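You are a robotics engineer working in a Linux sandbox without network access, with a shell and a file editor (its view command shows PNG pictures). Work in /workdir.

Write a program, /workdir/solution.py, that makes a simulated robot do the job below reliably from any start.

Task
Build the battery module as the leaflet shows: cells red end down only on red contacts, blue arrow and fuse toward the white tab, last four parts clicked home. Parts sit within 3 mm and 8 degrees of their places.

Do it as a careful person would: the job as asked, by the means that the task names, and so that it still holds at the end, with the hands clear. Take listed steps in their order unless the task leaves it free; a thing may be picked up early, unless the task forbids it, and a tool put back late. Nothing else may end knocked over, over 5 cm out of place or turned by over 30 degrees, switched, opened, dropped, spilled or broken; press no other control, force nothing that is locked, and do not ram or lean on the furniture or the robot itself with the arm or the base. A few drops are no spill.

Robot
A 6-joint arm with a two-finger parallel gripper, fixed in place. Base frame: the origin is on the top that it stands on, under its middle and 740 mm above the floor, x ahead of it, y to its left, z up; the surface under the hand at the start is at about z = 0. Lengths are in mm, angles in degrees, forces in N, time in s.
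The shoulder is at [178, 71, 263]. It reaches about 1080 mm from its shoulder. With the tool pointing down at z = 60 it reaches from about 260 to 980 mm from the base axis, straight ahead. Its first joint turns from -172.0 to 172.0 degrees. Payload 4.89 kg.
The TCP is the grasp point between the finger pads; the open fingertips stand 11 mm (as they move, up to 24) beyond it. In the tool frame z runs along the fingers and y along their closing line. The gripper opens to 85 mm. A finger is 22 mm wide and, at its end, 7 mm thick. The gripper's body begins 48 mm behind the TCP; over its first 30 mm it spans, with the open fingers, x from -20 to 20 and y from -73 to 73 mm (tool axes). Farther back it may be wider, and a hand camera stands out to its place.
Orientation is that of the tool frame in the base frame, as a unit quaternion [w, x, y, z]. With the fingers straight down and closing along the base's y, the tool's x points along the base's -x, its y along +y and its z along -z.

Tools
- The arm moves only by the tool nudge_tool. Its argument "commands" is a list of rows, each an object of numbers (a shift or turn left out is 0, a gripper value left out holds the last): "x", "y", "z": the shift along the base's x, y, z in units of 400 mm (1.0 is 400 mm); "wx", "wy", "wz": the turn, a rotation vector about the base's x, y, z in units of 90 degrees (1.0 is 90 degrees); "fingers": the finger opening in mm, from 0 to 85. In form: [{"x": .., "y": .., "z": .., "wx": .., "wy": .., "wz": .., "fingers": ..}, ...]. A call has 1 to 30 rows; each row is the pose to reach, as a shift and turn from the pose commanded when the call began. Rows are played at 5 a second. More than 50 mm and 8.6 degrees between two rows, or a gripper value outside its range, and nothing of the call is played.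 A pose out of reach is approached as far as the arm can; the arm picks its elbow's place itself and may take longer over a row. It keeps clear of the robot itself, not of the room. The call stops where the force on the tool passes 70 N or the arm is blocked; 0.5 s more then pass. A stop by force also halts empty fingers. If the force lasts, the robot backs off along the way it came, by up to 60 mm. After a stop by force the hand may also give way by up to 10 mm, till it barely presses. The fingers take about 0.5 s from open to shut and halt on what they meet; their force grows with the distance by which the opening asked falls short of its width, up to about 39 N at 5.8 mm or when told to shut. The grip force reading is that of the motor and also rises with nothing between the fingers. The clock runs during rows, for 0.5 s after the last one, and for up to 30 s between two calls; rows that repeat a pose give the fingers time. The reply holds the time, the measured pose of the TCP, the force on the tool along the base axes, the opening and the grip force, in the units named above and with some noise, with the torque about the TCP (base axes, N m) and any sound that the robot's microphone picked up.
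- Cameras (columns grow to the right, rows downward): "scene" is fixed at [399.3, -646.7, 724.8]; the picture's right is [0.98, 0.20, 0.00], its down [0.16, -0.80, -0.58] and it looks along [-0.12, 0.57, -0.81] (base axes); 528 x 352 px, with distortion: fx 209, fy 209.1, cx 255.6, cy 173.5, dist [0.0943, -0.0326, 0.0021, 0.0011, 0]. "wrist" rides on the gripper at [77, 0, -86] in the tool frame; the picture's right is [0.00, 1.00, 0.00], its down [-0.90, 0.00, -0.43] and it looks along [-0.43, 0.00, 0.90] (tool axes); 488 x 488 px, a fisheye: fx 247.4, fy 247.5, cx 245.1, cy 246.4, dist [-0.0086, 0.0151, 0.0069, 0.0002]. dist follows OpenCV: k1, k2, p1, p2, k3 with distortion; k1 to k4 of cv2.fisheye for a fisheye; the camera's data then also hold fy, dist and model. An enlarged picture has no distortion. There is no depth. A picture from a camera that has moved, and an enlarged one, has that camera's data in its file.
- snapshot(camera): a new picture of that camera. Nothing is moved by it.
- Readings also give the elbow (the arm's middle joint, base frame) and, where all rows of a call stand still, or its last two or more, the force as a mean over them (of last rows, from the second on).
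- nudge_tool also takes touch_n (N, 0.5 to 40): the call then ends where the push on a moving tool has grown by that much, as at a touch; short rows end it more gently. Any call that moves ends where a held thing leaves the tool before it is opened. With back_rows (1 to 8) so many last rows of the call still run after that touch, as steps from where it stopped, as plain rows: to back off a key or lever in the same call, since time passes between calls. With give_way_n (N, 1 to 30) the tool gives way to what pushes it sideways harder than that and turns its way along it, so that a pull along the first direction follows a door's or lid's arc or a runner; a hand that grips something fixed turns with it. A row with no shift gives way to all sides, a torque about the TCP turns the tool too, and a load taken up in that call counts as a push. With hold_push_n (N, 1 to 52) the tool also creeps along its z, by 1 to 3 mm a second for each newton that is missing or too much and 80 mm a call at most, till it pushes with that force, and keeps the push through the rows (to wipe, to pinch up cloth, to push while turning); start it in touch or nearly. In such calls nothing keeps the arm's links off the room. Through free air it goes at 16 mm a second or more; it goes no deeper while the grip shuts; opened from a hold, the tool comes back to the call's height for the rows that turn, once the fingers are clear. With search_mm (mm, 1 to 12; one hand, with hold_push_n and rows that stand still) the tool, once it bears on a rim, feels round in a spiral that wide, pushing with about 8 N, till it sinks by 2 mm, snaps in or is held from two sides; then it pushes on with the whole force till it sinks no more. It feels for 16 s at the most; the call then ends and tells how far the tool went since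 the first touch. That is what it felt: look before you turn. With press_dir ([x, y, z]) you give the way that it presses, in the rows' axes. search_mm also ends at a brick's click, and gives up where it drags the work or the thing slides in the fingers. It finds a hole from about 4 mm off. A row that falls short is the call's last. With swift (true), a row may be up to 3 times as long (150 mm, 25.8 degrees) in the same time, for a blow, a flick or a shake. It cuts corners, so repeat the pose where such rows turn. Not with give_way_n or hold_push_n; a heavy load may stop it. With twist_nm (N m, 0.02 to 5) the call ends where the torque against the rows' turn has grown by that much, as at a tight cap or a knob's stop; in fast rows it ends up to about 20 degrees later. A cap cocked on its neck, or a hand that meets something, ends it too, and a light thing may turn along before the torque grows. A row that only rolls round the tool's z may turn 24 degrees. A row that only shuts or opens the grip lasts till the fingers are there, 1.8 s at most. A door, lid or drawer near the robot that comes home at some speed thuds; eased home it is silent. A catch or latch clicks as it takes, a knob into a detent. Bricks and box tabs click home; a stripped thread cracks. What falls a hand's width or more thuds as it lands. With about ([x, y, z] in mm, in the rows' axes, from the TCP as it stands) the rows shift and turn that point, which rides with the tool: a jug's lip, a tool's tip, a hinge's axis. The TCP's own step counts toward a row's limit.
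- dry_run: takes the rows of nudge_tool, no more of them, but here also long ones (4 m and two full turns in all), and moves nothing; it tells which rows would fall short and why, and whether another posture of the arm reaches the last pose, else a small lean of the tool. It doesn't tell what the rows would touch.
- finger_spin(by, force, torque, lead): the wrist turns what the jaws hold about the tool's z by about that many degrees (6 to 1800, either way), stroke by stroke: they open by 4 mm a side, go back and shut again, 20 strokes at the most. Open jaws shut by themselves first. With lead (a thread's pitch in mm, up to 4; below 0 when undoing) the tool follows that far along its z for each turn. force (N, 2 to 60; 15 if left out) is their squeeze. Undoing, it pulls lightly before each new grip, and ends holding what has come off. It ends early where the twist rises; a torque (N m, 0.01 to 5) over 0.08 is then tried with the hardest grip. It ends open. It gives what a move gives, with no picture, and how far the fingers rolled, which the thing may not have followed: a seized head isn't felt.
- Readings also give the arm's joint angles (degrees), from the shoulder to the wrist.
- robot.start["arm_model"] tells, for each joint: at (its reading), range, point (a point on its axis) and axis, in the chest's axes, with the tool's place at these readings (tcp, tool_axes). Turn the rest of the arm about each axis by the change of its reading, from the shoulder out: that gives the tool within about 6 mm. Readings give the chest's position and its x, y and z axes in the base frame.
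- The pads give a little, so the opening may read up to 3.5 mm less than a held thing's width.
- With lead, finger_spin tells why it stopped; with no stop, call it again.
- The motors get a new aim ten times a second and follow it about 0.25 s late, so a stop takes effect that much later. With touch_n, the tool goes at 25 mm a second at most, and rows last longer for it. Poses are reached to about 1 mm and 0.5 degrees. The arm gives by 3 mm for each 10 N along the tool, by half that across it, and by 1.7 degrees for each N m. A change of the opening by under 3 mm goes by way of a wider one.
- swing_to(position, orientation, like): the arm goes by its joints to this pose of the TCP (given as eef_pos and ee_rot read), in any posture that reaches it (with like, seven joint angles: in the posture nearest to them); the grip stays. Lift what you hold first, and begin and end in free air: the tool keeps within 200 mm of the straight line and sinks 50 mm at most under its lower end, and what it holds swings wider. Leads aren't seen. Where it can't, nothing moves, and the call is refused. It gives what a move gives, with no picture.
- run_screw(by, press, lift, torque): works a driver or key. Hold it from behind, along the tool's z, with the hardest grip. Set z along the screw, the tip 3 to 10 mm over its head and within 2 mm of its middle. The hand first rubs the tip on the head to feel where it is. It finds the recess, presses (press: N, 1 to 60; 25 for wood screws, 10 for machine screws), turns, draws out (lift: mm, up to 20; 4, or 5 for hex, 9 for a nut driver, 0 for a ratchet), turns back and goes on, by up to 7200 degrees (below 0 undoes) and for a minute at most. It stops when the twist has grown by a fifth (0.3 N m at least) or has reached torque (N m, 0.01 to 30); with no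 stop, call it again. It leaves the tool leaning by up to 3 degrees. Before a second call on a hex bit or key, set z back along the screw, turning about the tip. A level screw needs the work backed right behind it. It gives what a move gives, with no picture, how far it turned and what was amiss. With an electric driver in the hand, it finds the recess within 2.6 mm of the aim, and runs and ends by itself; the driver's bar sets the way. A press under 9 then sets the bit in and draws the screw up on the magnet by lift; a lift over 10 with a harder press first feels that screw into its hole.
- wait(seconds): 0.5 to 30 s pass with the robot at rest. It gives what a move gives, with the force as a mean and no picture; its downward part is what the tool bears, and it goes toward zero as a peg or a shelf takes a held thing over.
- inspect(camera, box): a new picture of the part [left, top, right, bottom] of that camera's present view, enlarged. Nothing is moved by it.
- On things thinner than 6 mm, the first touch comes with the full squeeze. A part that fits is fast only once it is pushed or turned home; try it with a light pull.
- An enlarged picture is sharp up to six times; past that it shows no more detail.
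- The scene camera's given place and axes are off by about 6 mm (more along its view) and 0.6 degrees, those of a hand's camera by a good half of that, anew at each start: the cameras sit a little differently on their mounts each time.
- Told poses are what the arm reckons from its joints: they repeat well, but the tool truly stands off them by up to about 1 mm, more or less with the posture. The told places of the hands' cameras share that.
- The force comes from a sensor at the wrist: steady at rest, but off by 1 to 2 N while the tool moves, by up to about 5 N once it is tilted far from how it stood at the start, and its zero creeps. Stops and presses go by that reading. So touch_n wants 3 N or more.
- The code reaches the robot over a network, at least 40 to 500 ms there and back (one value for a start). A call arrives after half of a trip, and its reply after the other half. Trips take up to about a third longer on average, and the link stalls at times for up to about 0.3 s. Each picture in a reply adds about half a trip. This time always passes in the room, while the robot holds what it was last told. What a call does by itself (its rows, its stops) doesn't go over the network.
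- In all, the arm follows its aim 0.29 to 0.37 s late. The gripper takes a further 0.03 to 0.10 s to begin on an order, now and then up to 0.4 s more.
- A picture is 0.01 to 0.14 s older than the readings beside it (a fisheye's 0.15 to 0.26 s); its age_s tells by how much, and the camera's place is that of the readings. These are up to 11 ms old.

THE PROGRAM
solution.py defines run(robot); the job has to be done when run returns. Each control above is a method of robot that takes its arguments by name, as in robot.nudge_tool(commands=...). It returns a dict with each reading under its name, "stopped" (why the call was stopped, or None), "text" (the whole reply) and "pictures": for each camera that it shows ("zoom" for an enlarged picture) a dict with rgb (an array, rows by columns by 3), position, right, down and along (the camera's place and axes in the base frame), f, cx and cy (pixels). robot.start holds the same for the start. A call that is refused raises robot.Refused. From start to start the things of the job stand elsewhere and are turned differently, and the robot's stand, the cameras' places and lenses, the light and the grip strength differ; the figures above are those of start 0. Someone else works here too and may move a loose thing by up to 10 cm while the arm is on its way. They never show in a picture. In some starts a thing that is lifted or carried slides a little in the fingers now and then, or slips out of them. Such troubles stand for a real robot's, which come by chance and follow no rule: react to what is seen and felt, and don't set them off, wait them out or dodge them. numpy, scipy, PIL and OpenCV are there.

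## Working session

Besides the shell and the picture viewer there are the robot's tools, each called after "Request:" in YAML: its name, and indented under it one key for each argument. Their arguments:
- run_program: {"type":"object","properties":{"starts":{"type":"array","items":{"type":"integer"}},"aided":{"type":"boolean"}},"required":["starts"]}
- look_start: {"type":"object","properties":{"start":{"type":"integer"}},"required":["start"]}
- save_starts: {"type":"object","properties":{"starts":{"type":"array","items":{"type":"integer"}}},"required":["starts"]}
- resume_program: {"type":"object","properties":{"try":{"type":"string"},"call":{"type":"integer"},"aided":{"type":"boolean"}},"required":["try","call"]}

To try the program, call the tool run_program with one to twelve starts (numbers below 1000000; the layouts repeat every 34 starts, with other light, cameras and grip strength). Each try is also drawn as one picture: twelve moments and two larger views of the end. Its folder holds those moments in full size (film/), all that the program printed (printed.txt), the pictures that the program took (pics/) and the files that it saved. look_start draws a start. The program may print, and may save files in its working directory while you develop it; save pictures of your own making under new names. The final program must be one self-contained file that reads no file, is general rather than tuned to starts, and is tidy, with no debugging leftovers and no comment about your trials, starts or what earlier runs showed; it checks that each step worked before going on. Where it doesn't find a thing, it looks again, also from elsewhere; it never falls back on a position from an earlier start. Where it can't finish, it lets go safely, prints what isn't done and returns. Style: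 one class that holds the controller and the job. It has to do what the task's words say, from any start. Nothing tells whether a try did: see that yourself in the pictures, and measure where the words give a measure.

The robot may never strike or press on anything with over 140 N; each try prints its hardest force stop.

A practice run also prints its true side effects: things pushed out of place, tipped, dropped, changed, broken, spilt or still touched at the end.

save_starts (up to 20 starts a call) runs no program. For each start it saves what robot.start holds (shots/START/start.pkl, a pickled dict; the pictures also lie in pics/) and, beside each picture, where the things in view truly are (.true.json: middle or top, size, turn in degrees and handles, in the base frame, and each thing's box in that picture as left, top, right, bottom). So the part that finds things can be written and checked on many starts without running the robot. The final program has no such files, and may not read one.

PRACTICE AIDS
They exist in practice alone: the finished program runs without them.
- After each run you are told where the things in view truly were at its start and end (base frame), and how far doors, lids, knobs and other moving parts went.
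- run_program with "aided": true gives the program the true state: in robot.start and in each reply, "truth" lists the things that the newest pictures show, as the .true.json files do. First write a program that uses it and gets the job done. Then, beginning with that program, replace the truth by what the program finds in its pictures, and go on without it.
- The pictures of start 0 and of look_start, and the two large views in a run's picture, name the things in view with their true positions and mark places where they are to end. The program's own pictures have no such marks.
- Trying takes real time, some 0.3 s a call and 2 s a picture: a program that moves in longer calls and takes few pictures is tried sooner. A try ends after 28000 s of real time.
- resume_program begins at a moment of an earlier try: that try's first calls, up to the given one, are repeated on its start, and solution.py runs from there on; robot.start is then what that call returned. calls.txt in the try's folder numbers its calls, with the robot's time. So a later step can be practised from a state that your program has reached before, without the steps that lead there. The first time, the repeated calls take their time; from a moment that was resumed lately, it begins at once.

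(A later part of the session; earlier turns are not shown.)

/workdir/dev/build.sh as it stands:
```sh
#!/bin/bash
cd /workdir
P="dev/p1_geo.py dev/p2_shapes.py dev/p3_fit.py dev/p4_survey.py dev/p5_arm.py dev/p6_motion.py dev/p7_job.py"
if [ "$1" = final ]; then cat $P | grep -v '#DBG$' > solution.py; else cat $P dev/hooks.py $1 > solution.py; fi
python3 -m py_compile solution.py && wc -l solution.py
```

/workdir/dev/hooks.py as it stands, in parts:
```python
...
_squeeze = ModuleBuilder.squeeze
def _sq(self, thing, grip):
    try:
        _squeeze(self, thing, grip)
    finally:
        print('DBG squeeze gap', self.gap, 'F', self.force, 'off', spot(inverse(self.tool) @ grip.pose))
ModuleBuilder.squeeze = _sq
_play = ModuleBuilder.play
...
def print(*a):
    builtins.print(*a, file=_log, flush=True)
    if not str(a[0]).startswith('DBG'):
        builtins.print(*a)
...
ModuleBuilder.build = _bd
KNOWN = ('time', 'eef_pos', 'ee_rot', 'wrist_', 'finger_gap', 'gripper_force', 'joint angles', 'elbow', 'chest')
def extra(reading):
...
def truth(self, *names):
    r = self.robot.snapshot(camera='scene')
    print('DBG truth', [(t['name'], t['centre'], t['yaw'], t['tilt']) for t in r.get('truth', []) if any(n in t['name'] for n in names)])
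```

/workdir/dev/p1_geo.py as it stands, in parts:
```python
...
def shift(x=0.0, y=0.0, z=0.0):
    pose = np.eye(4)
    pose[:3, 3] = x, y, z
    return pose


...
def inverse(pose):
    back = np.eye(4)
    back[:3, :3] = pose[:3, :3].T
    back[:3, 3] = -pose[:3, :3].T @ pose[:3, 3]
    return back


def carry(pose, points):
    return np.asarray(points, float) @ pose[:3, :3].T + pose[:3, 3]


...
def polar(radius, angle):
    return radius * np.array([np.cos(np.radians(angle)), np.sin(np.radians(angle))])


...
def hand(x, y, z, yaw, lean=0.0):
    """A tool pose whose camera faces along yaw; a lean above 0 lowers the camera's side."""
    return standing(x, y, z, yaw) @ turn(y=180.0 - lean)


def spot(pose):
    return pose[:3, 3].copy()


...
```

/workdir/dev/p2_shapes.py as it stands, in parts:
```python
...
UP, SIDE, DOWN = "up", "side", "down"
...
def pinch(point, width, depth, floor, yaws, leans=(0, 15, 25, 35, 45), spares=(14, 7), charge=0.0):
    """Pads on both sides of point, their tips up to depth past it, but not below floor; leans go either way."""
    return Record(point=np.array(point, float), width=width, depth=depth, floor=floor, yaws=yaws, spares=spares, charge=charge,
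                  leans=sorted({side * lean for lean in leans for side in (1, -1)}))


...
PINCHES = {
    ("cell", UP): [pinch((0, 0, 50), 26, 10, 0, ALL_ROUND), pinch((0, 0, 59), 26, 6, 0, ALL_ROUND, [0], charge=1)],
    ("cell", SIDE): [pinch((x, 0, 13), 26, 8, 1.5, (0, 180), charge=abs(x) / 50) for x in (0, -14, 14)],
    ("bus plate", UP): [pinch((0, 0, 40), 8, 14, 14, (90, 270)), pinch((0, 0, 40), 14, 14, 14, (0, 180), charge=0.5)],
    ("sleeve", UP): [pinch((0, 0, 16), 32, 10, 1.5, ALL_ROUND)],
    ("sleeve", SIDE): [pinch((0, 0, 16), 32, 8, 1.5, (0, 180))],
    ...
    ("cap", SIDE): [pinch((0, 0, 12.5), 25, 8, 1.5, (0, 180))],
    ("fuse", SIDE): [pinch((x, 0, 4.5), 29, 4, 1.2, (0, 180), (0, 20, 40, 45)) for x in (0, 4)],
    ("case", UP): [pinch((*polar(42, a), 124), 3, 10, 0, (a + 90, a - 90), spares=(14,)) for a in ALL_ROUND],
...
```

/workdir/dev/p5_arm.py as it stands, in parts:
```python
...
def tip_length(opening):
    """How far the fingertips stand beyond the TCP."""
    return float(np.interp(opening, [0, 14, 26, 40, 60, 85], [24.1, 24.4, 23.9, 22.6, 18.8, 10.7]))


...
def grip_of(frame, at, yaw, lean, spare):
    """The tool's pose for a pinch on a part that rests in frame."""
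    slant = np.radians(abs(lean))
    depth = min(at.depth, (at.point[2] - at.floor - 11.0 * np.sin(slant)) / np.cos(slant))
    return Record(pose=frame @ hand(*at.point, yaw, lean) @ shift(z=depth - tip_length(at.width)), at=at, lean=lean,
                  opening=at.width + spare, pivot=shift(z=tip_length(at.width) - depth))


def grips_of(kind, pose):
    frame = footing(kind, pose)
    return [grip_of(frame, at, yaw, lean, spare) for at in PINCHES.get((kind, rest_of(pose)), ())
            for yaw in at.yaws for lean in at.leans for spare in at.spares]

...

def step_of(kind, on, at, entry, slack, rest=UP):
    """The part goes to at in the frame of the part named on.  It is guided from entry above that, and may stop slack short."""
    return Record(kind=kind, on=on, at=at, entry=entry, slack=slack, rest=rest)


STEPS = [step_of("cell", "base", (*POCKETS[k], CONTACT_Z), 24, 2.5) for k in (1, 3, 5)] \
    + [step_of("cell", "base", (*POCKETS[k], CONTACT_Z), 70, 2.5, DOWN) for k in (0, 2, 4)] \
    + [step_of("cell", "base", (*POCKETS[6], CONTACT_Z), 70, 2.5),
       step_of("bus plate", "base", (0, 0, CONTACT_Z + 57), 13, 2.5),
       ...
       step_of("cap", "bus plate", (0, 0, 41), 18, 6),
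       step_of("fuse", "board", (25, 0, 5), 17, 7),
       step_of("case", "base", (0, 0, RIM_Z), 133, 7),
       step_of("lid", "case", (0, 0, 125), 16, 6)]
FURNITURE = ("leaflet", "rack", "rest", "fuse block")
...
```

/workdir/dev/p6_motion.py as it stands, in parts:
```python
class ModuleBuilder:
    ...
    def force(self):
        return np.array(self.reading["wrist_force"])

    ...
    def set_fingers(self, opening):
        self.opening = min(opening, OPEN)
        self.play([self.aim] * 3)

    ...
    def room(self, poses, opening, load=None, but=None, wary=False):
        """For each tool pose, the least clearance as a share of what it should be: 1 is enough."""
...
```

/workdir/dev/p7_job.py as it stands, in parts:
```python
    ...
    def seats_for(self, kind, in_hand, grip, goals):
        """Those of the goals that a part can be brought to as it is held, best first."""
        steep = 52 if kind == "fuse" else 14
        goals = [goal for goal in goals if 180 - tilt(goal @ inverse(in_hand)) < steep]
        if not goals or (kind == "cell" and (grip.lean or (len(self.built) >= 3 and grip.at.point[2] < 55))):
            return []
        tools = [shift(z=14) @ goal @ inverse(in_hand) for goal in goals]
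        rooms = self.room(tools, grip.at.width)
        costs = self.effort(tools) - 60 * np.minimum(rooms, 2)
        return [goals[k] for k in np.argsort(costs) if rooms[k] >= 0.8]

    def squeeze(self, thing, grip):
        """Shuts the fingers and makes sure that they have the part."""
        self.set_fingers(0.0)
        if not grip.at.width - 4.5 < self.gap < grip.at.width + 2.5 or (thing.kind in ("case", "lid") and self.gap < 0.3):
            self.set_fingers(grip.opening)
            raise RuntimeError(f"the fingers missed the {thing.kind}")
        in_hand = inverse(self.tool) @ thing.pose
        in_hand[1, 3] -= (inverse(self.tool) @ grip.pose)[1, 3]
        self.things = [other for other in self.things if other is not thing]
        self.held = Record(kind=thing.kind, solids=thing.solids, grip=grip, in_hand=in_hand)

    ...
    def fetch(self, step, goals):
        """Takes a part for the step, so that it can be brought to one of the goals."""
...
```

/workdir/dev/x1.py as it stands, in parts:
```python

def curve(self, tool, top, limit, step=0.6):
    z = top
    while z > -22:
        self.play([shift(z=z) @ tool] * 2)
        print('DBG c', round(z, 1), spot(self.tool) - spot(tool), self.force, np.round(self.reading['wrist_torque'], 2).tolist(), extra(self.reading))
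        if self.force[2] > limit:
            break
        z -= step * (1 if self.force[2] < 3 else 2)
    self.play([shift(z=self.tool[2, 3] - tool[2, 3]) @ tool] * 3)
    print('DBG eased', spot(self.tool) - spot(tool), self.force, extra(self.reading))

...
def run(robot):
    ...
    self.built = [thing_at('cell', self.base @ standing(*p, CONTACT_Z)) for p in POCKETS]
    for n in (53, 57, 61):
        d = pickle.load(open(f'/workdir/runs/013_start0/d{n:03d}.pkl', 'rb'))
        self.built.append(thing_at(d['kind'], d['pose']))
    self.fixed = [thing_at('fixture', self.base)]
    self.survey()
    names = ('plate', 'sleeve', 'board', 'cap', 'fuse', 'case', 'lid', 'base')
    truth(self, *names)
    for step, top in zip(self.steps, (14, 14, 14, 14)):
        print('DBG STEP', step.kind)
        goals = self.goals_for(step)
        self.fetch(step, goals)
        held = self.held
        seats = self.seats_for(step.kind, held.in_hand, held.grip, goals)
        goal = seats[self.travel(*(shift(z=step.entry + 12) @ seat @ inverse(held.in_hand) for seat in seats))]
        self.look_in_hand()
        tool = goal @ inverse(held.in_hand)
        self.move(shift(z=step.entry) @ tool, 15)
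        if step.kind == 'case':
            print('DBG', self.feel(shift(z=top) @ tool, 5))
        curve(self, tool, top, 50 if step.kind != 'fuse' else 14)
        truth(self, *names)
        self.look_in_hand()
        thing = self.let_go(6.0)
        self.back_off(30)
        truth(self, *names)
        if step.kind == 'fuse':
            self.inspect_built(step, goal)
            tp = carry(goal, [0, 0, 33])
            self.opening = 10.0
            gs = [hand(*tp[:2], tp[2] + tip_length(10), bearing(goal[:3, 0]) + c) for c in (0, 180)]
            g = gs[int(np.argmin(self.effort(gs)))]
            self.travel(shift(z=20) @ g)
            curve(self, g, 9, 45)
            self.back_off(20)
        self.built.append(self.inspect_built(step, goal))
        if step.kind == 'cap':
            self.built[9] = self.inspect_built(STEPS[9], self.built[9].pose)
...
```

View /workdir/runs/014_start0/film.png

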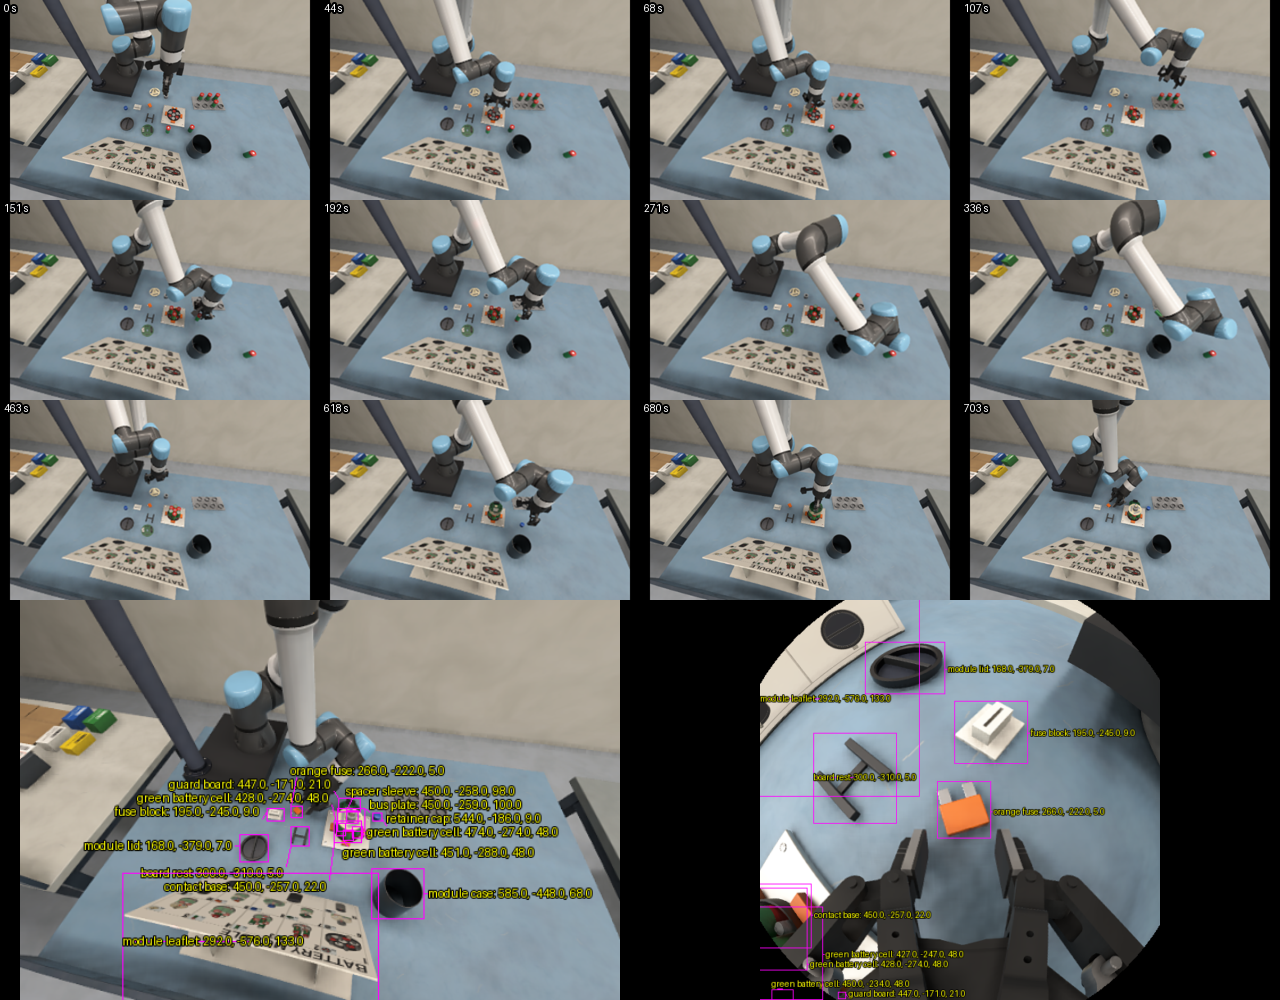

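```bash
cd /workdir; python3 - <<'E'
import re
def sub(f,a,b,n=1):
    s=open(f).read(); assert s.count(a)>=1,(f,a); open(f,'w').write(s.replace(a,b))
sub('dev/p5_arm.py','''    """The tool's pose for a pinch on a part that rests in frame."""
    slant = np.radians(abs(lean))
    depth = min(at.depth, (at.point[2] - at.floor - 11.0 * np.sin(slant)) / np.cos(slant))
    return Record(pose=frame @ hand(*at.point, yaw, lean) @ shift(z=depth - tip_length(at.width)), at=at, lean=lean,
                  opening=at.width + spare, pivot=shift(z=tip_length(at.width) - depth))
''','''    """The tool's pose for a pinch on a part that rests in frame.

    Where the floor keeps leaning tips short of the point, the hand goes on till the pads' low corners are beside it.
    """
    slant = np.radians(abs(lean))
    depth = min(at.depth, (at.point[2] - at.floor - 11.0 * np.sin(slant)) / np.cos(slant))
    onward = shift(*polar(2.0 * min(depth, 0.0) * np.sign(lean), yaw))
    pose = frame @ onward @ hand(*at.point, yaw, lean) @ shift(z=depth - tip_length(at.width))
    return Record(pose=pose, at=at, lean=lean, opening=at.width + spare,
                  pivot=shift(*carry(inverse(pose) @ frame, at.point)))
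''')
sub('dev/p5_arm.py','''def step_of(kind, on, at, entry, slack, rest=UP):
    """The part goes to at in the frame of the part named on.  It is guided from entry above that, and may stop slack short."""
    return Record(kind=kind, on=on, at=at, entry=entry, slack=slack, rest=rest)
''','''def step_of(kind, on, at, entry, slack, rest=UP, clear=0.0):
    """The part goes to at in the frame of the part named on.  It is guided from entry above that, and may stop slack short."""
    return Record(kind=kind, on=on, at=at, entry=entry, slack=slack, rest=rest, clear=clear)
''')
sub('dev/p5_arm.py','70, 2.5, DOWN)','70, 2.5, DOWN, 14)')
sub('dev/p5_arm.py','CONTACT_Z), 70, 2.5),','CONTACT_Z), 70, 2.5, UP, 14),')
sub('dev/p5_arm.py','(25, 0, 5), 17, 7)','(25, 0, 5), 17, 7, UP, 6)')
sub('dev/p5_arm.py','(0, 0, 125), 16, 6)','(0, 0, 130), 16, 6, UP, 14)')
sub('dev/p7_job.py','''tools = [shift(z=14) @ goal @ inverse(in_hand) for goal in goals]
        rooms = self.room(tools, grip.at.width)''','''tools = [shift(z=self.steps[0].clear) @ goal @ inverse(in_hand) for goal in goals]
        rooms = self.room(tools, grip.at.width + 6)''')
sub('dev/p7_job.py','steep = 52 if','steep = 63 if')
sub('dev/p2_shapes.py','[pinch((x, 0, 4.5), 29, 4, 1.2, (0, 180), (0, 20, 40, 45)) for x in (0, 4)]','[pinch((0, 0, 4.5), 29, 4, 1.2, (0, 180), (0, 15, 30, 38, 45))]')
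sub('dev/x1.py','''    for step, top in zip(self.steps, (14, 14, 14, 14)):
''','''    for step, top in zip(list(self.steps), (9, 14, 10, 9)):
        self.steps = [step]
''')
sub('dev/x1.py','''        self.fetch(step, goals)
''','''        if step.kind == 'fuse':
            PINCHES['fuse', SIDE][0].leans = [30, 38, 45]
        self.fetch(step, goals)
''')
sub('dev/x1.py',"z -= step * (1 if self.force[2] < 3 else 2)","z -= step * (1 if self.force[2] < 3 else 2)")
sub('dev/x1.py',"step=0.6","step=1.0")
sub('dev/x1.py',"z > -22","z > -26")
sub('dev/hooks.py',"'elbow', 'chest')","'elbow', 'chest', 'joints allow', 'mean force')")
sub('dev/hooks.py',"[(t['name'], t['centre'], t['yaw'], t['tilt']) for","[(t['name'].split()[-1], *map(int, t['centre']), int(t['yaw']), t['tilt']) for")
sub('dev/hooks.py',"""    try:
        _squeeze(self, thing, grip)
    finally:
        print('DBG squeeze gap', self.gap, 'F', self.force, 'off', spot(inverse(self.tool) @ grip.pose))""","""    _squeeze(self, thing, grip)
    print('DBG squeeze gap', self.gap, 'F', self.force, 'off', spot(inverse(self.tool) @ grip.pose))""")
sub('dev/p7_job.py','''            self.set_fingers(grip.opening)
            raise''','''            print('DBG missed gap', self.gap, self.force)  #DBG
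            self.set_fingers(grip.opening)
            raise''')
E
cat > /tmp/a.py <<'E'
exec(open('/workdir/dev/env.py').read())
at=PINCHES['fuse',SIDE][0]
for yaw in (0,180):
  for L in (-45,-30,0,15,30,38,45):
    g=grip_of(np.eye(4),at,yaw,L,7)
    print(yaw,L,carry(g.pose,[[-11,0,tip_length(29)],[11,0,tip_length(29)]])[:,[0,2]].ravel(),spot(g.pivot))
E
python3 /tmp/a.py; dev/build.sh dev/x1.py
```

```text
0 -45 [24.92  1.2   9.37 16.76] [ 8.96  0.   38.91]
0 -30 [15.88  1.2  -3.18 12.2 ] [ 4.4  0.  28.7]
0 0 [ 11.    1.2 -11.    1.2] [-0.    0.   20.32]
0 15 [ 10.75   6.89 -10.5    1.2 ] [ 0.    0.   23.15]
0 30 [  3.18  12.2  -15.88   1.2 ] [-4.4  0.  28.7]
0 38 [ -2.86  14.74 -20.19   1.2 ] [-6.94  0.   33.45]
0 45 [ -9.37  16.76 -24.92   1.2 ] [-8.96  0.   38.91]
180 -45 [-24.92   1.2   -9.37  16.76] [ 8.96 -0.   38.91]
180 -30 [-15.88   1.2    3.18  12.2 ] [ 4.4  0.  28.7]
180 0 [-11.    1.2  11.    1.2] [-0.    0.   20.32]
180 15 [-10.75   6.89  10.5    1.2 ] [ 0.    0.   23.15]
180 30 [-3.18 12.2  15.88  1.2 ] [-4.4  0.  28.7]
180 38 [ 2.86 14.74 20.19  1.2 ] [-6.94  0.   33.45]
180 45 [ 9.37 16.76 24.92  1.2 ] [-8.96 -0.   38.91]
1533 solution.py
```

```bash
cd /workdir; sed -i 's/polar(2.0 \* min(depth, 0.0) \* np.sign(lean), yaw)/polar(2.0 * max(-depth, 0.0) * np.sign(lean), yaw)/' dev/p5_arm.py; python3 /tmp/a.py | head -7; dev/build.sh dev/x1.py
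```

```text
0 -45 [ -0.41   1.2  -15.97  16.76] [-8.96  0.   21.  ]
0 -30 [  5.72   1.2  -13.34  12.2 ] [-4.4   0.   23.62]
0 0 [ 11.    1.2 -11.    1.2] [-0.    0.   20.32]
0 15 [ 10.75   6.89 -10.5    1.2 ] [ 0.    0.   23.15]
0 30 [13.34 12.2  -5.72  1.2 ] [ 4.4   0.   23.62]
0 38 [14.77 14.74 -2.57  1.2 ] [ 6.94  0.   22.6 ]
0 45 [15.97 16.76  0.41  1.2 ] [ 8.96  0.   21.  ]
1533 solution.py
```

Request:
resume_program:
  try: "013_start0"
  call: 391
  aided: true

```text
start 0: the program ran to its end; ended at 863 s after 248 calls; force stops 0; side effects: none; picture: runs/015_start0/film.png
truly, at the start (base frame, mm): green battery cell middle [849.0, -414.0, 33.0], turned 20.0 degrees; green battery cell middle [705.0, -135.0, 39.0], turned 153.0 degrees; green battery cell middle [559.0, -341.0, 33.0], turned -110.0 degrees; green battery cell middle [426.0, -375.0, 33.0], turned -34.0 degrees; green battery cell middle [721.0, -75.0, 39.0], turned -138.0 degrees; green battery cell middle [669.0, -84.0, 39.0], turned -115.0 degrees; green battery cell middle [618.0, -93.0, 39.0], turned -92.0 degrees; bus plate middle [288.0, -94.0, 27.0], turned -65.0 degrees; spacer sleeve middle [379.0, -119.0, 13.0], turned 22.0 degrees; guard board middle [303.0, -393.0, 10.0], turned 107.0 degrees; retainer cap middle [120.0, -272.0, 9.0], turned 162.0 degrees; orange fuse middle [273.0, -219.0, 5.0], turned 128.0 degrees; module case middle [585.0, -448.0, 68.0], turned -93.0 degrees; module lid middle [168.0, -379.0, 7.0], turned -84.0 degrees; contact base middle [450.0, -256.0, 22.0], turned 180.0 degrees; board rest middle [300.0, -310.0, 5.0], turned 180.0 degrees
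truly, at the end (base frame, mm): module case middle [450.0, -260.0, 92.0], turned -94.0 degrees; module lid middle [450.0, -260.0, 161.0], turned -90.0 degrees; contact base middle [450.0, -257.0, 22.0], turned 180.0 degrees; board rest middle [300.0, -310.0, 5.0], turned 180.0 degrees; fuse block middle [195.0, -245.0, 9.0], turned 180.0 degrees; cell rack middle [674.0, -112.0, 9.0], turned -170.0 degrees; module leaflet middle [292.0, -576.0, 133.0], turned 179.0 degrees
```

```bash
cd /workdir; cut -c1-230 runs/015_start0/log.txt | sed 's/DBG //; s/  */ /g; s/\[\]//'
```

```text
stock  missing {}
truth [('plate', 450, -259, 100, -180, 0), ('sleeve', 451, -260, 98, 24, 0), ('board', 451, -259, 121, 180, 0), ('cap', 120, -272, 9, 162, 0), ('fuse', 273, -219, 5, 128, 90), ('case', 585, -448, 68, -93, 0), ('lid', 168, -379
STEP cap
1 t590 locate cap 0.89 [ 119.4 -270.2 9. ] tilt 0.0 [0.89]
grip cap lean -15 room 2.09 suits False open 39
2 t593 locate cap 0.89 [ 119.3 -270.2 9. ] tilt 0.0 [0.89]
squeeze gap 24.4 F [ 0.3 -0.4 0.8] off [-0.2 0.4 0.5]
3 t608 in hand cap 0.83 [ 630.3 -288.5 52.8] tilt 1.4 [-1.2 0.9 1.1] [-0.1 -1.2 -0. ]
4 t619 locate cap 0.92 [ 629.3 -289.1 9. ] tilt 0.0 [0.92]
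grip cap lean 0 room 3.0 suits True open 39
5 t622 locate cap 0.82 [ 629.2 -289.4 9. ] tilt 0.0 [0.82]
squeeze gap 24.8 F [0. 0.3 0.1] off [ 0.4 -0.2 0.6]
6 t636 in hand cap 0.88 [ 449.6 -260.1 149.3] tilt 0.8 [-1.5 0.1 2. ] [-0. -0.7 0. ]
c 9 [0.6 0.2 9. ] [-0.5 -0.8 -0.4] [0.1, -0.07, 0.04] 
c 8.0 [0.6 0. 7.9] [-0.6 -0.1 -0.1] [0.01, -0.09, 0.03] 
c 7.0 [0.5 0.1 7. ] [-0.1 0. -0.2] [-0.02, -0.01, 0.04] 
c 6.0 [0.7 0.2 6.1] [-0.2 -0.7 0.2] [0.1, -0.03, 0.02] 
c 5.0 [0.6 0.2 4.9] [-0.3 -0.3 -0.2] [0.03, -0.02, 0.02] 
c 4.0 [0.4 0.3 3.7] [-0.2 -0.6 -0.1] [0.06, -0.02, 0.02] 
c 3.0 [0.6 0.2 2.8] [-0.3 -0.1 0.4] [-0.01, -0.01, 0.04] 
c 2.0 [0.6 0.2 1.7] [-0.1 -0.6 -0.3] [0.04, 0.03, 0.03] 
c 1.0 [0.6 0.3 1.7] [ 0.1 -0.2 0.3] [-0.01, 0.06, 0.04] 
c 0.0 [ 0.5 -0.1 -0. ] [-0.1 -0.3 0.6] [0.01, 0.05, 0.04] 
c -1.0 [ 0.5 -0.2 -0.1] [ 0. -0.3 2.5] [0.03, 0.07, 0.02] 
c -2.0 [ 0.6 -0.4 -0.2] [-0.3 0.1 4.9] [0.02, 0.06, 0.03] 
c -4.0 [ 1.1 -0.4 -0.5] [-0.9 0.4 7.9] [0.03, 0.02, 0.03] 
c -6.0 [ 0.9 -0.8 -1.5] [-1. 1.4 12.4] [-0.04, 0.15, 0.03] ['heard: snap']
c -8.0 [ 1.2 -0.7 -1.5] [-2.1 0.4 15.3] [0.01, 0.09, 0.02] 
c -10.0 [ 1.1 -1. -1.6] [-1.3 1.9 19.7] [-0.03, 0.07, 0.02] 
c -12.0 [ 1.4 -1.4 -1.7] [-2.9 2.3 24.6] [-0.02, 0.12, 0.02] 
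c -14.0 [ 1.3 -1.4 -2. ] [-2. 2. 29.5] [-0.05, 0.08, 0.0] 
c -16.0 [ 1.6 -1.5 -4.2] [-2.1 1.6 30. ] [-0.05, 0.0, 0.02] 
c -18.0 [ 1.6 -1.4 -6.4] [-1.7 0.7 30.1] [0.0, 0.09, 0.02] 
c -20.0 [ 1.8 -1.6 -7.4] [-1.9 1.5 31.2] [-0.09, 0.1, 0.04] 
c -22.0 [ 2. -1.7 -8.7] [-2.4 1.5 33.5] [-0.01, 0.11, 0.01] 
c -24.0 [ 2.1 -1.9 -10.2] [-2.9 1.6 35.1] [0.05, 0.12, 0.02] 
eased [-0.1 -0.3 -9.4] [ 0.7 -1.5 3.3] 
truth [('plate', 450, -259, 100, -179, 0), ('sleeve', 450, -259, 98, 24, 0), ('board', 450, -259, 121, -180, 0), ('cap', 450, -259, 123, 135, 1), ('fuse', 273, -219, 5, 128, 90), ('case', 585, -448, 68, -93, 0), ('lid', 168, -
7 t664 in hand cap 0.23 [ 449.9 -258.8 112.1] tilt 0.4 [0.2 0.1 0.2] [ 0. 0.2 -0. ]
truth [('plate', 450, -259, 100, -179, 0), ('board', 450, -259, 121, 180, 0), ('cap', 450, -259, 123, 135, 0), ('fuse', 273, -219, 5, 128, 90), ('case', 585, -448, 68, -93, 0), ('lid', 168, -379, 7, -84, 0), ('base', 450, -257
8 t670 built cap 0.95 [ 449.6 -257.9 121. ] tilt 0.3 [-0.1 0.4 -0.8] [-0.4 0.1 0. ]
9 t671 built board 0.74 [ 449.6 -258.2 119.8] tilt 0.4 [-0.7 0.4 0.1] [ 0.3 0.1 -0.2]
truth [('plate', 450, -259, 100, -179, 0), ('board', 450, -259, 121, 180, 0), ('cap', 450, -259, 123, 135, 0), ('fuse', 273, -219, 5, 128, 90), ('case', 585, -448, 68, -93, 0), ('lid', 168, -379, 7, -84, 0), ('base', 450, -257
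STEP fuse
10 t674 locate fuse 0.82 [ 271.8 -219.1 -0.2] tilt 92.4 [0.69]
grip fuse lean 30 room 3.0 suits True open 43
11 t678 locate fuse 0.73 [ 272.6 -217.6 3.8] tilt 90.5 [0.7]
squeeze gap 29.2 F [ 0.2 0.5 -0.1] off [ 0.6 -0.1 0.3]
12 t691 in hand fuse 0.83 [ 449.8 -232.3 157.9] tilt 2.5 [-1.4 -0.2 3.1] [ 0.1 2.4 -0.2]
c 14 [-0.2 0.7 14.4] [-0.1 -0.4 1.7] [-0.15, 0.01, -0.05] 
c 13.0 [-0.2 0.6 13.4] [-0.5 -0.4 1.9] [-0.19, -0.01, -0.09] 
c 12.0 [-0.3 0.6 12.4] [-0.2 -0.8 2.1] [-0.18, 0.0, -0.06] 
c 11.0 [-0.1 -0.4 11.5] [-0.3 -0.4 2.4] [-0.24, 0.01, -0.09] 
c 10.0 [-0.1 -0.5 10.4] [-0.1 -0.4 2.9] [-0.25, 0.04, -0.04] 
c 9.0 [-0. -0.5 9.4] [-0.7 -0.7 2.2] [-0.13, -0.03, -0.13] 
c 8.0 [ 0.1 -0.2 8.4] [-0.3 -0.3 3.2] [-0.17, 0.0, -0.07] 
c 6.0 [-0.1 -0.3 7. ] [-0.6 0. 4.4] [-0.12, -0.01, -0.08] 
c 4.0 [ 0.3 -0.3 5. ] [-0.4 -0.1 4.3] [-0.09, 0.0, -0.08] 
c 2.0 [-0. -0.4 3.3] [-0.3 -0.4 6.8] [0.01, 0.01, -0.06] 
c 0.0 [-0.2 -0.1 1.7] [-0.4 -0.7 9.8] [-0.04, 0.0, -0.09] 
c -2.0 [-0.1 -0.3 -0.8] [ 0.2 -0.2 8.3] [-0.07, 0.04, 0.0] ['heard: snap']
c -4.0 [-0.1 -0.5 -1.9] [-0.5 0.2 10.4] [-0.04, 0.02, -0.06] 
c -6.0 [ 0.1 -0.5 -3.1] [-0.4 1.3 13.8] [-0.05, 0.03, -0.05] ['heard: pop']
c -8.0 [ 0.2 -0.4 -3.5] [-0.4 1.3 17.4] [0.06, 0.03, -0.04] 
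eased [ 0.2 -0.3 -2.6] [-0.8 -0.3 7.3] 
truth [('plate', 450, -262, 100, -180, 0), ('sleeve', 450, -262, 98, 24, 1), ('board', 450, -261, 122, 180, 5), ('cap', 450, -262, 124, 134, 2), ('fuse', 450, -236, 131, -180, 1), ('case', 585, -448, 68, -93, 0), ('lid', 168, 
13 t711 in hand fuse 0.84 [ 449.6 -233.1 127.6] tilt 0.7 [-0.9 -0.2 1. ] [ 0.1 0.1 -0.1]
truth [('plate', 450, -262, 100, -180, 0), ('sleeve', 450, -262, 98, 24, 0), ('board', 450, -261, 121, -180, 0), ('cap', 450, -262, 124, 135, 0), ('fuse', 450, -236, 132, -180, 0), ('case', 585, -448, 68, -93, 0), ('lid', 168,
14 t719 built fuse 0.88 [ 449.6 -234.6 130.9] tilt 1.6 [ 0.1 -1. -0.5] [ 1.2 -0. 0.1]
c 9 [-0.2 0.5 9.2] [ 0.1 0.1 -0.1] [-0.02, 0.01, 0.03] 
c 8.0 [0.1 0.2 8.2] [ 0. -0.2 -0.3] [0.02, 0.02, 0.03] 
c 7.0 [-0.1 0.3 7. ] [-0.1 -0.4 -0.1] [0.03, 0.0, 0.03] 
c 6.0 [0. 0.2 6.4] [0. 0. 0.1] [-0.01, 0.0, 0.04] 
c 5.0 [-0.2 0.3 5.3] [-0.6 0.2 -0.2] [-0.05, -0.06, 0.03] 
c 4.0 [-0.3 0.3 4. ] [ 0.1 0. -0.4] [-0.01, 0.06, 0.04] 
c 3.0 [-0.2 0.3 3. ] [0.1 0.2 0. ] [-0.04, 0.04, 0.06] 
c 2.0 [-0.1 0.4 1.8] [-0.4 -0.4 -0.3] [0.04, -0.05, 0.05] 
c 1.0 [-0.1 0.5 0.9] [ 0.2 -0.1 0.3] [-0.01, 0.03, 0.02] 
c 0.0 [-0.2 0.5 0.1] [-0.4 0. 0.6] [0.03, -0.01, 0.03] 
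c -1.0 [-0.2 0.6 -0.2] [-0.1 0.6 2.5] [-0.03, 0.01, 0.04] 
c -2.0 [ 0.2 -0.4 -0.4] [-0.5 1.4 4.9] [-0.01, 0.0, 0.05] 
c -4.0 [ 0.4 -0.3 -0.9] [-0.1 1.8 7.6] [-0.03, 0.1, 0.04] 
c -6.0 [ 0.8 -0.2 -1.5] [-0.9 2.8 12.8] [0.05, 0.08, 0.01] 
c -8.0 [ 0.5 -0.2 -1.9] [-0.6 4.1 16. ] [-0.03, 0.01, 0.04] 
c -10.0 [ 1.2 0.1 -2.4] [-1.6 5.4 21.6] [-0.05, 0.07, 0.04] 
c -12.0 [ 1. 0.1 -2.7] [-1.4 6. 24.2] [-0.02, -0.01, 0.02] 
c -14.0 [ 1.1 0.1 -3. ] [-1.1 7.2 28.7] [-0.05, 0.1, 0.0] 
c -16.0 [ 1.3 0.4 -3.5] [-2.1 9.1 33.8] [-0.11, 0.07, -0.01] 
c -18.0 [ 1.6 0.6 -3.7] [-2.6 10.3 36.5] [-0.17, 0.06, -0.02] 
c -20.0 [ 1.5 1.5 -4.8] [-2.7 12.1 40.3] [0.0, 0.12, -0.04] 
c -22.0 [ 1.6 1.3 -5.1] [-3.6 13.6 44.2] [-0.05, 0.12, -0.07] 
c -24.0 [ 1.4 1.2 -5.6] [-3.5 15.3 49.6] [-0.01, 0.14, -0.05] 
eased [ 0.2 0.3 -2.2] [-0.1 2.6 9.5] 
15 t751 built fuse 0.47 [ 449.2 -234.2 136.1] tilt 1.1 [-0.3 -0.7 4.7] [ 0.7 0.1 -0. ]
truth [('plate', 450, -263, 100, -179, 0), ('sleeve', 450, -264, 98, 23, 0), ('board', 450, -263, 121, -180, 0), ('cap', 450, -263, 124, 145, 0), ('fuse', 450, -238, 132, -180, 0), ('case', 585, -448, 68, -93, 0), ('lid', 168,
STEP case
16 t754 locate case 0.59 [ 584.1 -446.8 68. ] tilt 0.0 [0.59]
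grip case lean 0 room 3.0 suits True open 17
17 t757 locate case 0.57 [ 584. -446.7 68. ] tilt 0.0 [0.57]
squeeze gap 3.2 F [-1. -0.3 0.5] off [0.9 0.1 0.1]
18 t769 in hand case 0.67 [ 447.9 -258.9 234.7] tilt 0.5 [ 0.3 -2.2 0.6] [ 0.8 0.2 -0. ]
False
c 10 [-0.3 0.4 9.7] [ 0.5 -0.3 -0.9] [0.0, 0.06, 0.04] 
c 9.0 [0. 0.2 8.5] [-0.1 0. -0.6] [-0.07, -0.07, 0.04] 
c 8.0 [-0.3 0.1 7.3] [ 0. -0.2 -0.7] [-0.02, -0.03, 0.05] 
c 7.0 [-0.3 0.1 6.9] [-0.2 0. -0.9] [-0.04, -0.03, 0.07] 
c 6.0 [-0.3 -0. 5.4] [-0.1 0. -1. ] [-0.02, 0.0, 0.07] 
c 5.0 [-0.1 0.2 4.1] [ 0.5 -0.5 -0.8] [-0.01, 0.02, 0.04] 
c 4.0 [-0.1 0.2 3.9] [ 0.2 -0.3 -0.9] [-0.01, 0.0, 0.04] 
c 3.0 [-0.4 -0.1 3.2] [-0.1 -0.6 1.2] [0.06, 0.0, 0.04] 
c 2.0 [-0.4 -0.1 2.9] [-0.6 -0.1 2.6] [0.01, -0.1, 0.03] 
c 1.0 [ 0.4 -0.4 2.4] [ 0.6 -0.5 4.4] [0.03, 0.02, 0.03] ['heard: snap']
c -1.0 [ 0.4 -0.1 2.3] [ 0.1 -1.2 7.9] [0.06, 0.07, 0.01] 
c -3.0 [ 0.6 -0.6 2.3] [-2. 1.1 13.7] [0.13, 0.03, 0.05] 
c -5.0 [ 0.4 -0.5 2.2] [-1.3 0.7 19. ] [0.14, 0.08, 0.03] 
c -7.0 [ 0.6 -0.7 2.1] [-2.8 0.9 24.1] [0.22, 0.07, 0.04] 
c -9.0 [ 0.6 -0.9 2.1] [-3.9 2.3 29.6] [0.25, 0.05, 0.07] 
c -11.0 [ 0.6 -1.1 2.1] [-5.6 3.1 34.6] [0.3, 0.05, 0.1] 
c -13.0 [ 0.6 -1.3 1.9] [-6.3 3.9 39.7] [0.21, 0.08, 0.12] 
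c -15.0 [ 0.5 -1.2 -0.8] [-5.4 2.9 38.6] [0.12, 0.13, 0.16] 
c -17.0 [ 0.5 -1.3 -1. ] [-5.8 3.2 41.3] [0.12, 0.17, 0.17] 
c -19.0 [ 0.4 -1.5 -4.2] [-5.8 2.8 38.5] [0.09, 0.07, 0.19] 
c -21.0 [ 0.6 -1.4 -5. ] [-6.6 3.4 42.3] [0.1, 0.08, 0.2] 
c -23.0 [ 0.9 -1.3 -9.8] [-4.7 2.5 34.5] [0.08, 0.13, 0.16] 
c -25.0 [ 0.6 -1.4 -9.9] [-3.7 4.1 38.7] [0.08, 0.12, 0.15] 
eased [-0.1 -0.5 -9.6] [ 1.7 -1.4 2. ] 
truth [('plate', 449, -261, 100, -180, 0), ('board', 449, -261, 121, -180, 0), ('cap', 449, -261, 124, 145, 0), ('fuse', 449, -236, 132, 180, 0), ('case', 450, -261, 93, -94, 0), ('lid', 168, -379, 7, -84, 0), ('base', 450, -2
19 t806 in hand case 0.51 [ 449.2 -259.4 79.6] tilt 0.2 [ 1.4 -0.2 0.8] [ 0.1 0.6 -0. ]
truth [('plate', 449, -261, 100, -180, 0), ('board', 449, -261, 121, 180, 0), ('cap', 449, -261, 124, 145, 0), ('fuse', 449, -236, 132, 180, 0), ('case', 450, -260, 92, -94, 0), ('lid', 168, -379, 7, -84, 0), ('base', 450, -25
20 t812 built case 0.75 [ 449.3 -258.9 91.9] tilt 0.2 [-0.2 0.2 1.9] [0.1 0.2 0.2]
truth [('plate', 449, -261, 100, -180, 0), ('board', 449, -261, 121, 180, 0), ('cap', 449, -261, 124, 145, 0), ('fuse', 449, -236, 132, 180, 0), ('case', 450, -260, 92, -94, 0), ('lid', 168, -379, 7, -84, 0), ('base', 450, -25
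STEP lid
21 t816 locate lid 0.78 [ 167.3 -377.8 5.9] tilt 0.5 [0.73]
grip lid lean 0 room 2.14 suits True open 19
22 t819 locate lid 0.79 [ 167.2 -377.9 6. ] tilt 0.5 [0.68]
squeeze gap 6.0 F [-0.5 0.2 -0.2] off [ 0.1 -0.5 0.3]
23 t830 in hand lid 0.77 [ 449.5 -259.6 188.9] tilt 0.1 [-0.6 -0.1 -0.3] [-0.1 0.1 -0.1]
c 9 [-0.4 -0.1 8.8] [-0.3 0. -0.3] [0.01, -0.05, 0.04] 
c 8.0 [-0.3 0.1 7.7] [ 0. -0.2 -0.8] [0.03, 0.01, 0.02] 
c 7.0 [-0.2 -0.2 6.5] [ 0. 0.1 -0.7] [-0.01, 0.0, 0.01] 
c 6.0 [-0.2 -0.3 5.7] [-0.4 -0.3 -0.2] [0.04, -0.04, 0.02] 
c 5.0 [-0.2 -0.3 5.7] [-0.4 -0.4 -0.1] [0.07, -0.03, 0.03] 
c 4.0 [-0.1 0. 4.4] [ 0.1 -0.3 -0.4] [0.04, 0.01, 0.03] 
c 3.0 [-0.1 0.1 3.2] [ 0. -0.3 -0.2] [0.03, -0.01, 0.02] 
c 2.0 [-0.3 -0.1 2.1] [-0.1 -0.8 -0.4] [0.08, -0.03, 0.04] 
c 1.0 [-0.1 -0.1 1.1] [-0.6 -1.1 -0.4] [0.09, -0.1, 0.02] 
c 0.0 [-0.1 -0.1 0.7] [-0.1 -0.5 1.3] [0.06, 0.05, 0.02] 
c -1.0 [-0. -0.2 0.6] [-0.5 0.2 3.1] [-0.01, 0.0, 0.04] 
c -3.0 [-0. -0.4 0.3] [-1.5 0.5 8. ] [0.1, -0.03, 0.04] 
c -5.0 [ 0.4 -0.8 0.1] [-1.1 1. 12.4] [0.04, 0.03, 0.02] 
c -7.0 [ 0.8 -0.5 -0.8] [-1.6 0.3 15.7] [0.17, 0.13, 0.01] ['heard: snap']
c -9.0 [ 1.1 -0.9 -0.8] [-2.8 2.3 20.6] [0.23, 0.11, -0.02] 
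c -11.0 [ 0.9 -0.8 -0.8] [-1.1 2.1 25.1] [0.29, 0.15, -0.01] 
c -13.0 [ 1.2 -0.9 -0.9] [-2.5 2.6 30.2] [0.3, 0.07, -0.01] 
c -15.0 [ 1.1 -1. -1. ] [-3.2 4.2 35. ] [0.26, 0.07, 0.01] ['heard: pop']
c -17.0 [ 1. -1.2 -0.9] [-4. 5.2 40.4] [0.28, 0.07, 0.01] 
c -19.0 [ 1.2 -1.4 -0.9] [-4.9 6.3 44.8] [0.26, 0.11, -0.01] 
c -21.0 [ 1.3 -1.6 -1.1] [-5.6 8.1 50.2] [0.15, 0.17, 0.01] 
eased [ 0.1 -0.5 -1.2] [ 0.2 -1. 0.9] 
truth [('board', 450, -261, 121, 180, 0), ('fuse', 450, -236, 132, 180, 0), ('case', 450, -260, 92, -94, 0), ('lid', 450, -261, 161, -90, 0), ('base', 450, -257, 22, 180, 0), ('rest', 300, -310, 5, 180, 0), ('block', 195, -245
24 t857 in hand lid 0.75 [ 449.7 -259.6 160.4] tilt 0.3 [ 0.2 0. -0.7] [ 0.1 0.8 -0.1]
truth [('case', 450, -260, 92, -94, 0), ('lid', 450, -260, 161, -90, 0), ('base', 450, -257, 22, 180, 0), ('rest', 300, -310, 5, 180, 0), ('block', 195, -245, 9, 180, 0)]
25 t862 built lid 0.86 [ 449.3 -258.9 160.5] tilt 0.2 [-0.2 0.1 -0.4] [ 0. 0. -0.1]
truth [('case', 450, -260, 92, -94, 0), ('lid', 450, -260, 161, -90, 0), ('base', 450, -257, 22, 180, 0), ('rest', 300, -310, 5, 180, 0), ('block', 195, -245, 9, 180, 0)]
```

```bash
cd /workdir; grep -h "in hand\|built" runs/013_start0/log.txt runs/012_start0/log.txt | sed 's/DBG //; s/  */ /g' | cut -c1-130 | grep "in hand"; grep -h "squeeze" runs/013_start0/log.txt | awk '{print $4}' | tr '\n' ' '; cat dev/t_dims.py | head -40; cat dev/data.py
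```

```text
3 t66 in hand cell 0.92 [ 425.7 -245. 83.6] tilt 0.2 [-1. 0.6 1. ] [ 0.2 -0.3 -0. ]
7 t94 in hand cell 0.91 [ 448.1 -285.9 82.2] tilt 0.5 [-0.1 0.7 2.3] [ 0.2 -0.4 0. ]
11 t121 in hand cell 0.90 [ 471.7 -244.9 82.4] tilt 0.4 [0.4 1. 2.2] [0.1 0.3 0. ]
15 t149 in hand cell 0.89 [ 598.5 -258.3 76. ] tilt 0.3 [-0.2 1.3 1.3] [ 0. -0.4 -0. ]
16 t164 in hand cell 0.97 [ 597.8 -258.5 70.6] tilt 90.8 [-0.7 0.7 0.8] [ 0.1 0.7 -0.2]
17 t180 in hand cell 0.93 [ 597.8 -258.9 56.9] tilt 179.2 [0.2 1. 0.2] [-0.4 -0.1 -0.8]
20 t206 in hand cell 0.80 [ 449.3 -231.6 130. ] tilt 179.3 [-0.9 0.5 0.2] [ 0.1 0.6 -0. ]
24 t236 in hand cell 0.90 [ 599.7 -258.7 76. ] tilt 0.3 [0.2 0.6 1.2] [ 0.2 -0.1 0. ]
25 t251 in hand cell 0.96 [ 598.2 -256.7 69.2] tilt 90.7 [-0.3 0.2 2.6] [ 0.1 0.7 -0.2]
26 t267 in hand cell 0.88 [ 598.4 -258. 55.9] tilt 179.5 [-0.2 0.6 2. ] [0.1 0. 0.3]
29 t293 in hand cell 0.87 [ 427.1 -272.8 128.9] tilt 178.0 [-1.4 0.6 1. ] [-0.2 1.4 0. ]
33 t322 in hand cell 0.92 [ 600.1 -258.9 75.4] tilt 0.4 [0.1 0.6 1.7] [ 0. -0.3 0. ]
34 t336 in hand cell 0.97 [ 599. -257.7 70.1] tilt 90.3 [-0.3 0.5 2.8] [ 0.1 0.5 -0.1]
35 t352 in hand cell 0.72 [ 598.4 -258.5 57.6] tilt 179.4 [0.2 0.1 0.9] [-0. 0.4 -0. ]
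38 t376 in hand cell 0.88 [ 473.7 -271.9 129.3] tilt 178.9 [-1.8 0.7 1.2] [ 0.1 1.3 -0. ]
42 t409 in hand cell 0.89 [ 660. -288.7 77.2] tilt 1.1 [-0.2 0.3 0.7] [ 0.8 -0.2 -0. ]
45 t450 in hand cell 0.91 [ 449.4 -259.2 130. ] tilt 0.5 [0.1 0.2 0.7] [ 0.4 -0. 0. ]
49 t477 in hand bus plate 0.81 [ 479.6 -108.1 70.2] tilt 0.4 [0. 0.4 0.5] [-0.1 0.4 0.1]
52 t504 in hand bus plate 0.79 [ 447.2 -258.8 123.1] tilt 0.6 [-1.3 -0.6 0.9] [0.2 0.5 0. ]
56 t530 in hand sleeve 0.59 [ 449.1 -258.7 155.2] tilt 1.0 [ 0.1 -0.4 0.5] [ 0.1 1.1 -0. ]
60 t562 in hand board 0.62 [ 450.3 -257.5 145.3] tilt 0.6 [-0.3 0.8 6.9] [-0.1 -0. -0.4]
64 t592 in hand cap 0.35 [ 479.6 -108.7 54.1] tilt 0.1 [-0.6 0.5 0.5] [-0. 0.3 -0. ]
67 t617 in hand cap 0.83 [ 450.9 -258.7 149.8] tilt 0.8 [-1.3 0.9 2.3] [-0. -0.9 0. ]
73 t689 in hand fuse 0.85 [ 449.7 -234.9 159.2] tilt 3.3 [-1.8 0.1 -0.7] [ 0. -3.6 -0. ]
77 t727 in hand case 0.64 [ 448.4 -259. 232.9] tilt 0.7 [ 0.8 -2. 1.9] [ 0.7 0. -0. ]
81 t767 in hand lid 0.77 [ 449. -258.4 183.2] tilt 0.4 [-0.1 -0.2 0.8] [ 0. 0.1 -0.4]
3 t67 in hand cell 0.79 [ 425.4 -244.3 84.9] tilt 1.0 [-1.5 0.1 0.3] [ 0.5 -0.7 0. ]
9 t131 in hand cell 0.75 [ 449.6 -286.3 84.7] tilt 0.6 [-0.7 -0.5 0.8] [ 0.5 -0.3 -0. ]
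13 t159 in hand cell 0.73 [ 472.5 -245.3 84.4] tilt 0.5 [-0.6 0.2 0.7] [ 0.2 -0.3 0. ]
26.0 26.0 26.0 26.0 26.0 26.0 26.0 25.6 25.6 25.6 26.0 26.0 26.0 26.0 26.0 26.0 25.6 8.0 8.0 31.6 13.2 24.8 24.8 42.8 28.8 3.2 6.0 exec(open('/workdir/dev/env.py').read())
E=np.load('/workdir/dev/E0.npy')
if E.shape!=(4,4): E=shift(*E[:3])@turn(*E[3:6])
S={'bus plate':(288,-94),'sleeve':(379,-119),'board':(303,-393),'cap':(120,-272),'fuse':(273,-219),'case':(585,-448),'lid':(168,-379),'cell':(426,-375)}
fs=sorted(glob.glob('/workdir/runs/00[567]_start0/pics/*zoom.png'))
def views_of(kind):
    sh=SHAPES[kind];rest=SIDE if kind=='fuse' else UP;c=S[kind];V=[]
    for f in fs:
        v=make_view(loadpic(f),E);u=project(v,np.array([[*c,sh.height/2 if rest==UP else 4]],float))[0]
        if 120<u[0]<368 and 120<u[1]<368: V.append(v)
    per=360 if rest==SIDE else sh.period
    g=scan(V[:1],sh,[standing(*c,0,y)@resting(kind,rest) for y in (range(0,per,10) if per else [0])],15,2.5)
    return V,fit(V,sh,g,[4,4,0,0,0,8])[0]
def sharp(V,sh,p):
    t=[]
    for v in V:
        _,px,n,sc=outline(v,sh,p);c=contrast(slopes(v,0.25*sc),px,n);t.append(np.mean(c/(c+0.1)))
    return np.mean(t)
def tune(kind,make,P,spread=[2,2,0,0,0,3]):
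    V,p=views_of(kind)
    for step in (0.8,0.4,0.4,0.2,0.2,0.1):
        p=fit(V,make(**P),p,spread,reaches=(1.2,0.8))[0]
        for k in P:
            sc=[sharp(V,make(**{**P,k:P[k]+d*step}),p) for d in(-2,-1,0,1,2)];P[k]=round(P[k]+(np.argmax(sc)-2)*step,2)
    print(kind,len(V),{k:float(v) for k,v in P.items()},round(fit(V,make(**P),p,spread)[1],2),spot(p),round(tilt(footing(kind,p)),1))
    return [draw(v,make(**P),p) for v in V]
if __name__=='__main__':
    ims=[]
    ims+=tune('bus plate',lambda r,z0,z1,a,b,t:shape_of([disc(r,z0,z1),block(-a,a,-b,b,z1,t)],[carry(turn(z=k), rectangle(-20.2, 20.2, 18.4, 28.4, z1+.3)) for k in (0, 120, 240)],1.5),dict(r=40,z0=7.5,z1=11.5,a=4,b=7,t=50))[1:]
    ims+=tune('sleeve',lambda r,h,b:shape_of([disc(r,0,h)],[circle(b,h)]),dict(r=16,h=26,b=10))[1:3]
    ims+=tune('fuse',lambda t,w,z0,z1,bt,y0,y1,e:shape_of([block(-t,t,-w,w,z0,z1),block(-bt,bt,-y1,-y0,e,z0),block(-bt,bt,y0,y1,e,z0)],spacing=1),dict(t=4.5,w=14.5,z0=12,z1=33,bt=.8,y0=5,y1=12.6,e=0))[1:]
    ims+=tune('lid',lambda r,z0,z1,ri,b,l,bz:shape_of([disc(r,z0,z1)],[circle(ri,z1),rectangle(-b,b,-l,l,bz)]),dict(r=43,z0=11,z1=14,ri=38,b=2.6,l=36,bz=14))[1:]
    ims+=tune('case',lambda r,h,ri:shape_of([disc(r,0,h)],[circle(ri,h)],4),dict(r=43,h=136,ri=41))[1:2]
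    ims+=tune('cap',lambda r,h:shape_of([disc(r,0,h)]),dict(r=12.5,h=18))[1:]
    tune('cell',lambda r,h,b:shape_of([disc(r,0,b),disc(r,b,h)]),dict(r=13,h=65,b=50))
    sheet(ims,4,scale=0.9)
def truth_of(d):
    T={}
    out=[]
    for r in [d['start']]+d['out']:
        for t in r['truth']:
            if not any(o['name']==t['name'] and np.hypot(*(np.array(o['centre'][:2])-t['centre'][:2]))<5 for o in out): out.append(t)
    return out
def datasets():
    D={}
    for f in sorted(glob.glob('/workdir/runs/01[01]_start*/survey.pkl')):
        s=int(f.split('start')[1].split('/')[0]); d=pickle.load(open(f,'rb')); d['T']=truth_of(d); D[s]=d
    return D
def pic(r): return list(r['pictures'].values())[0]
```

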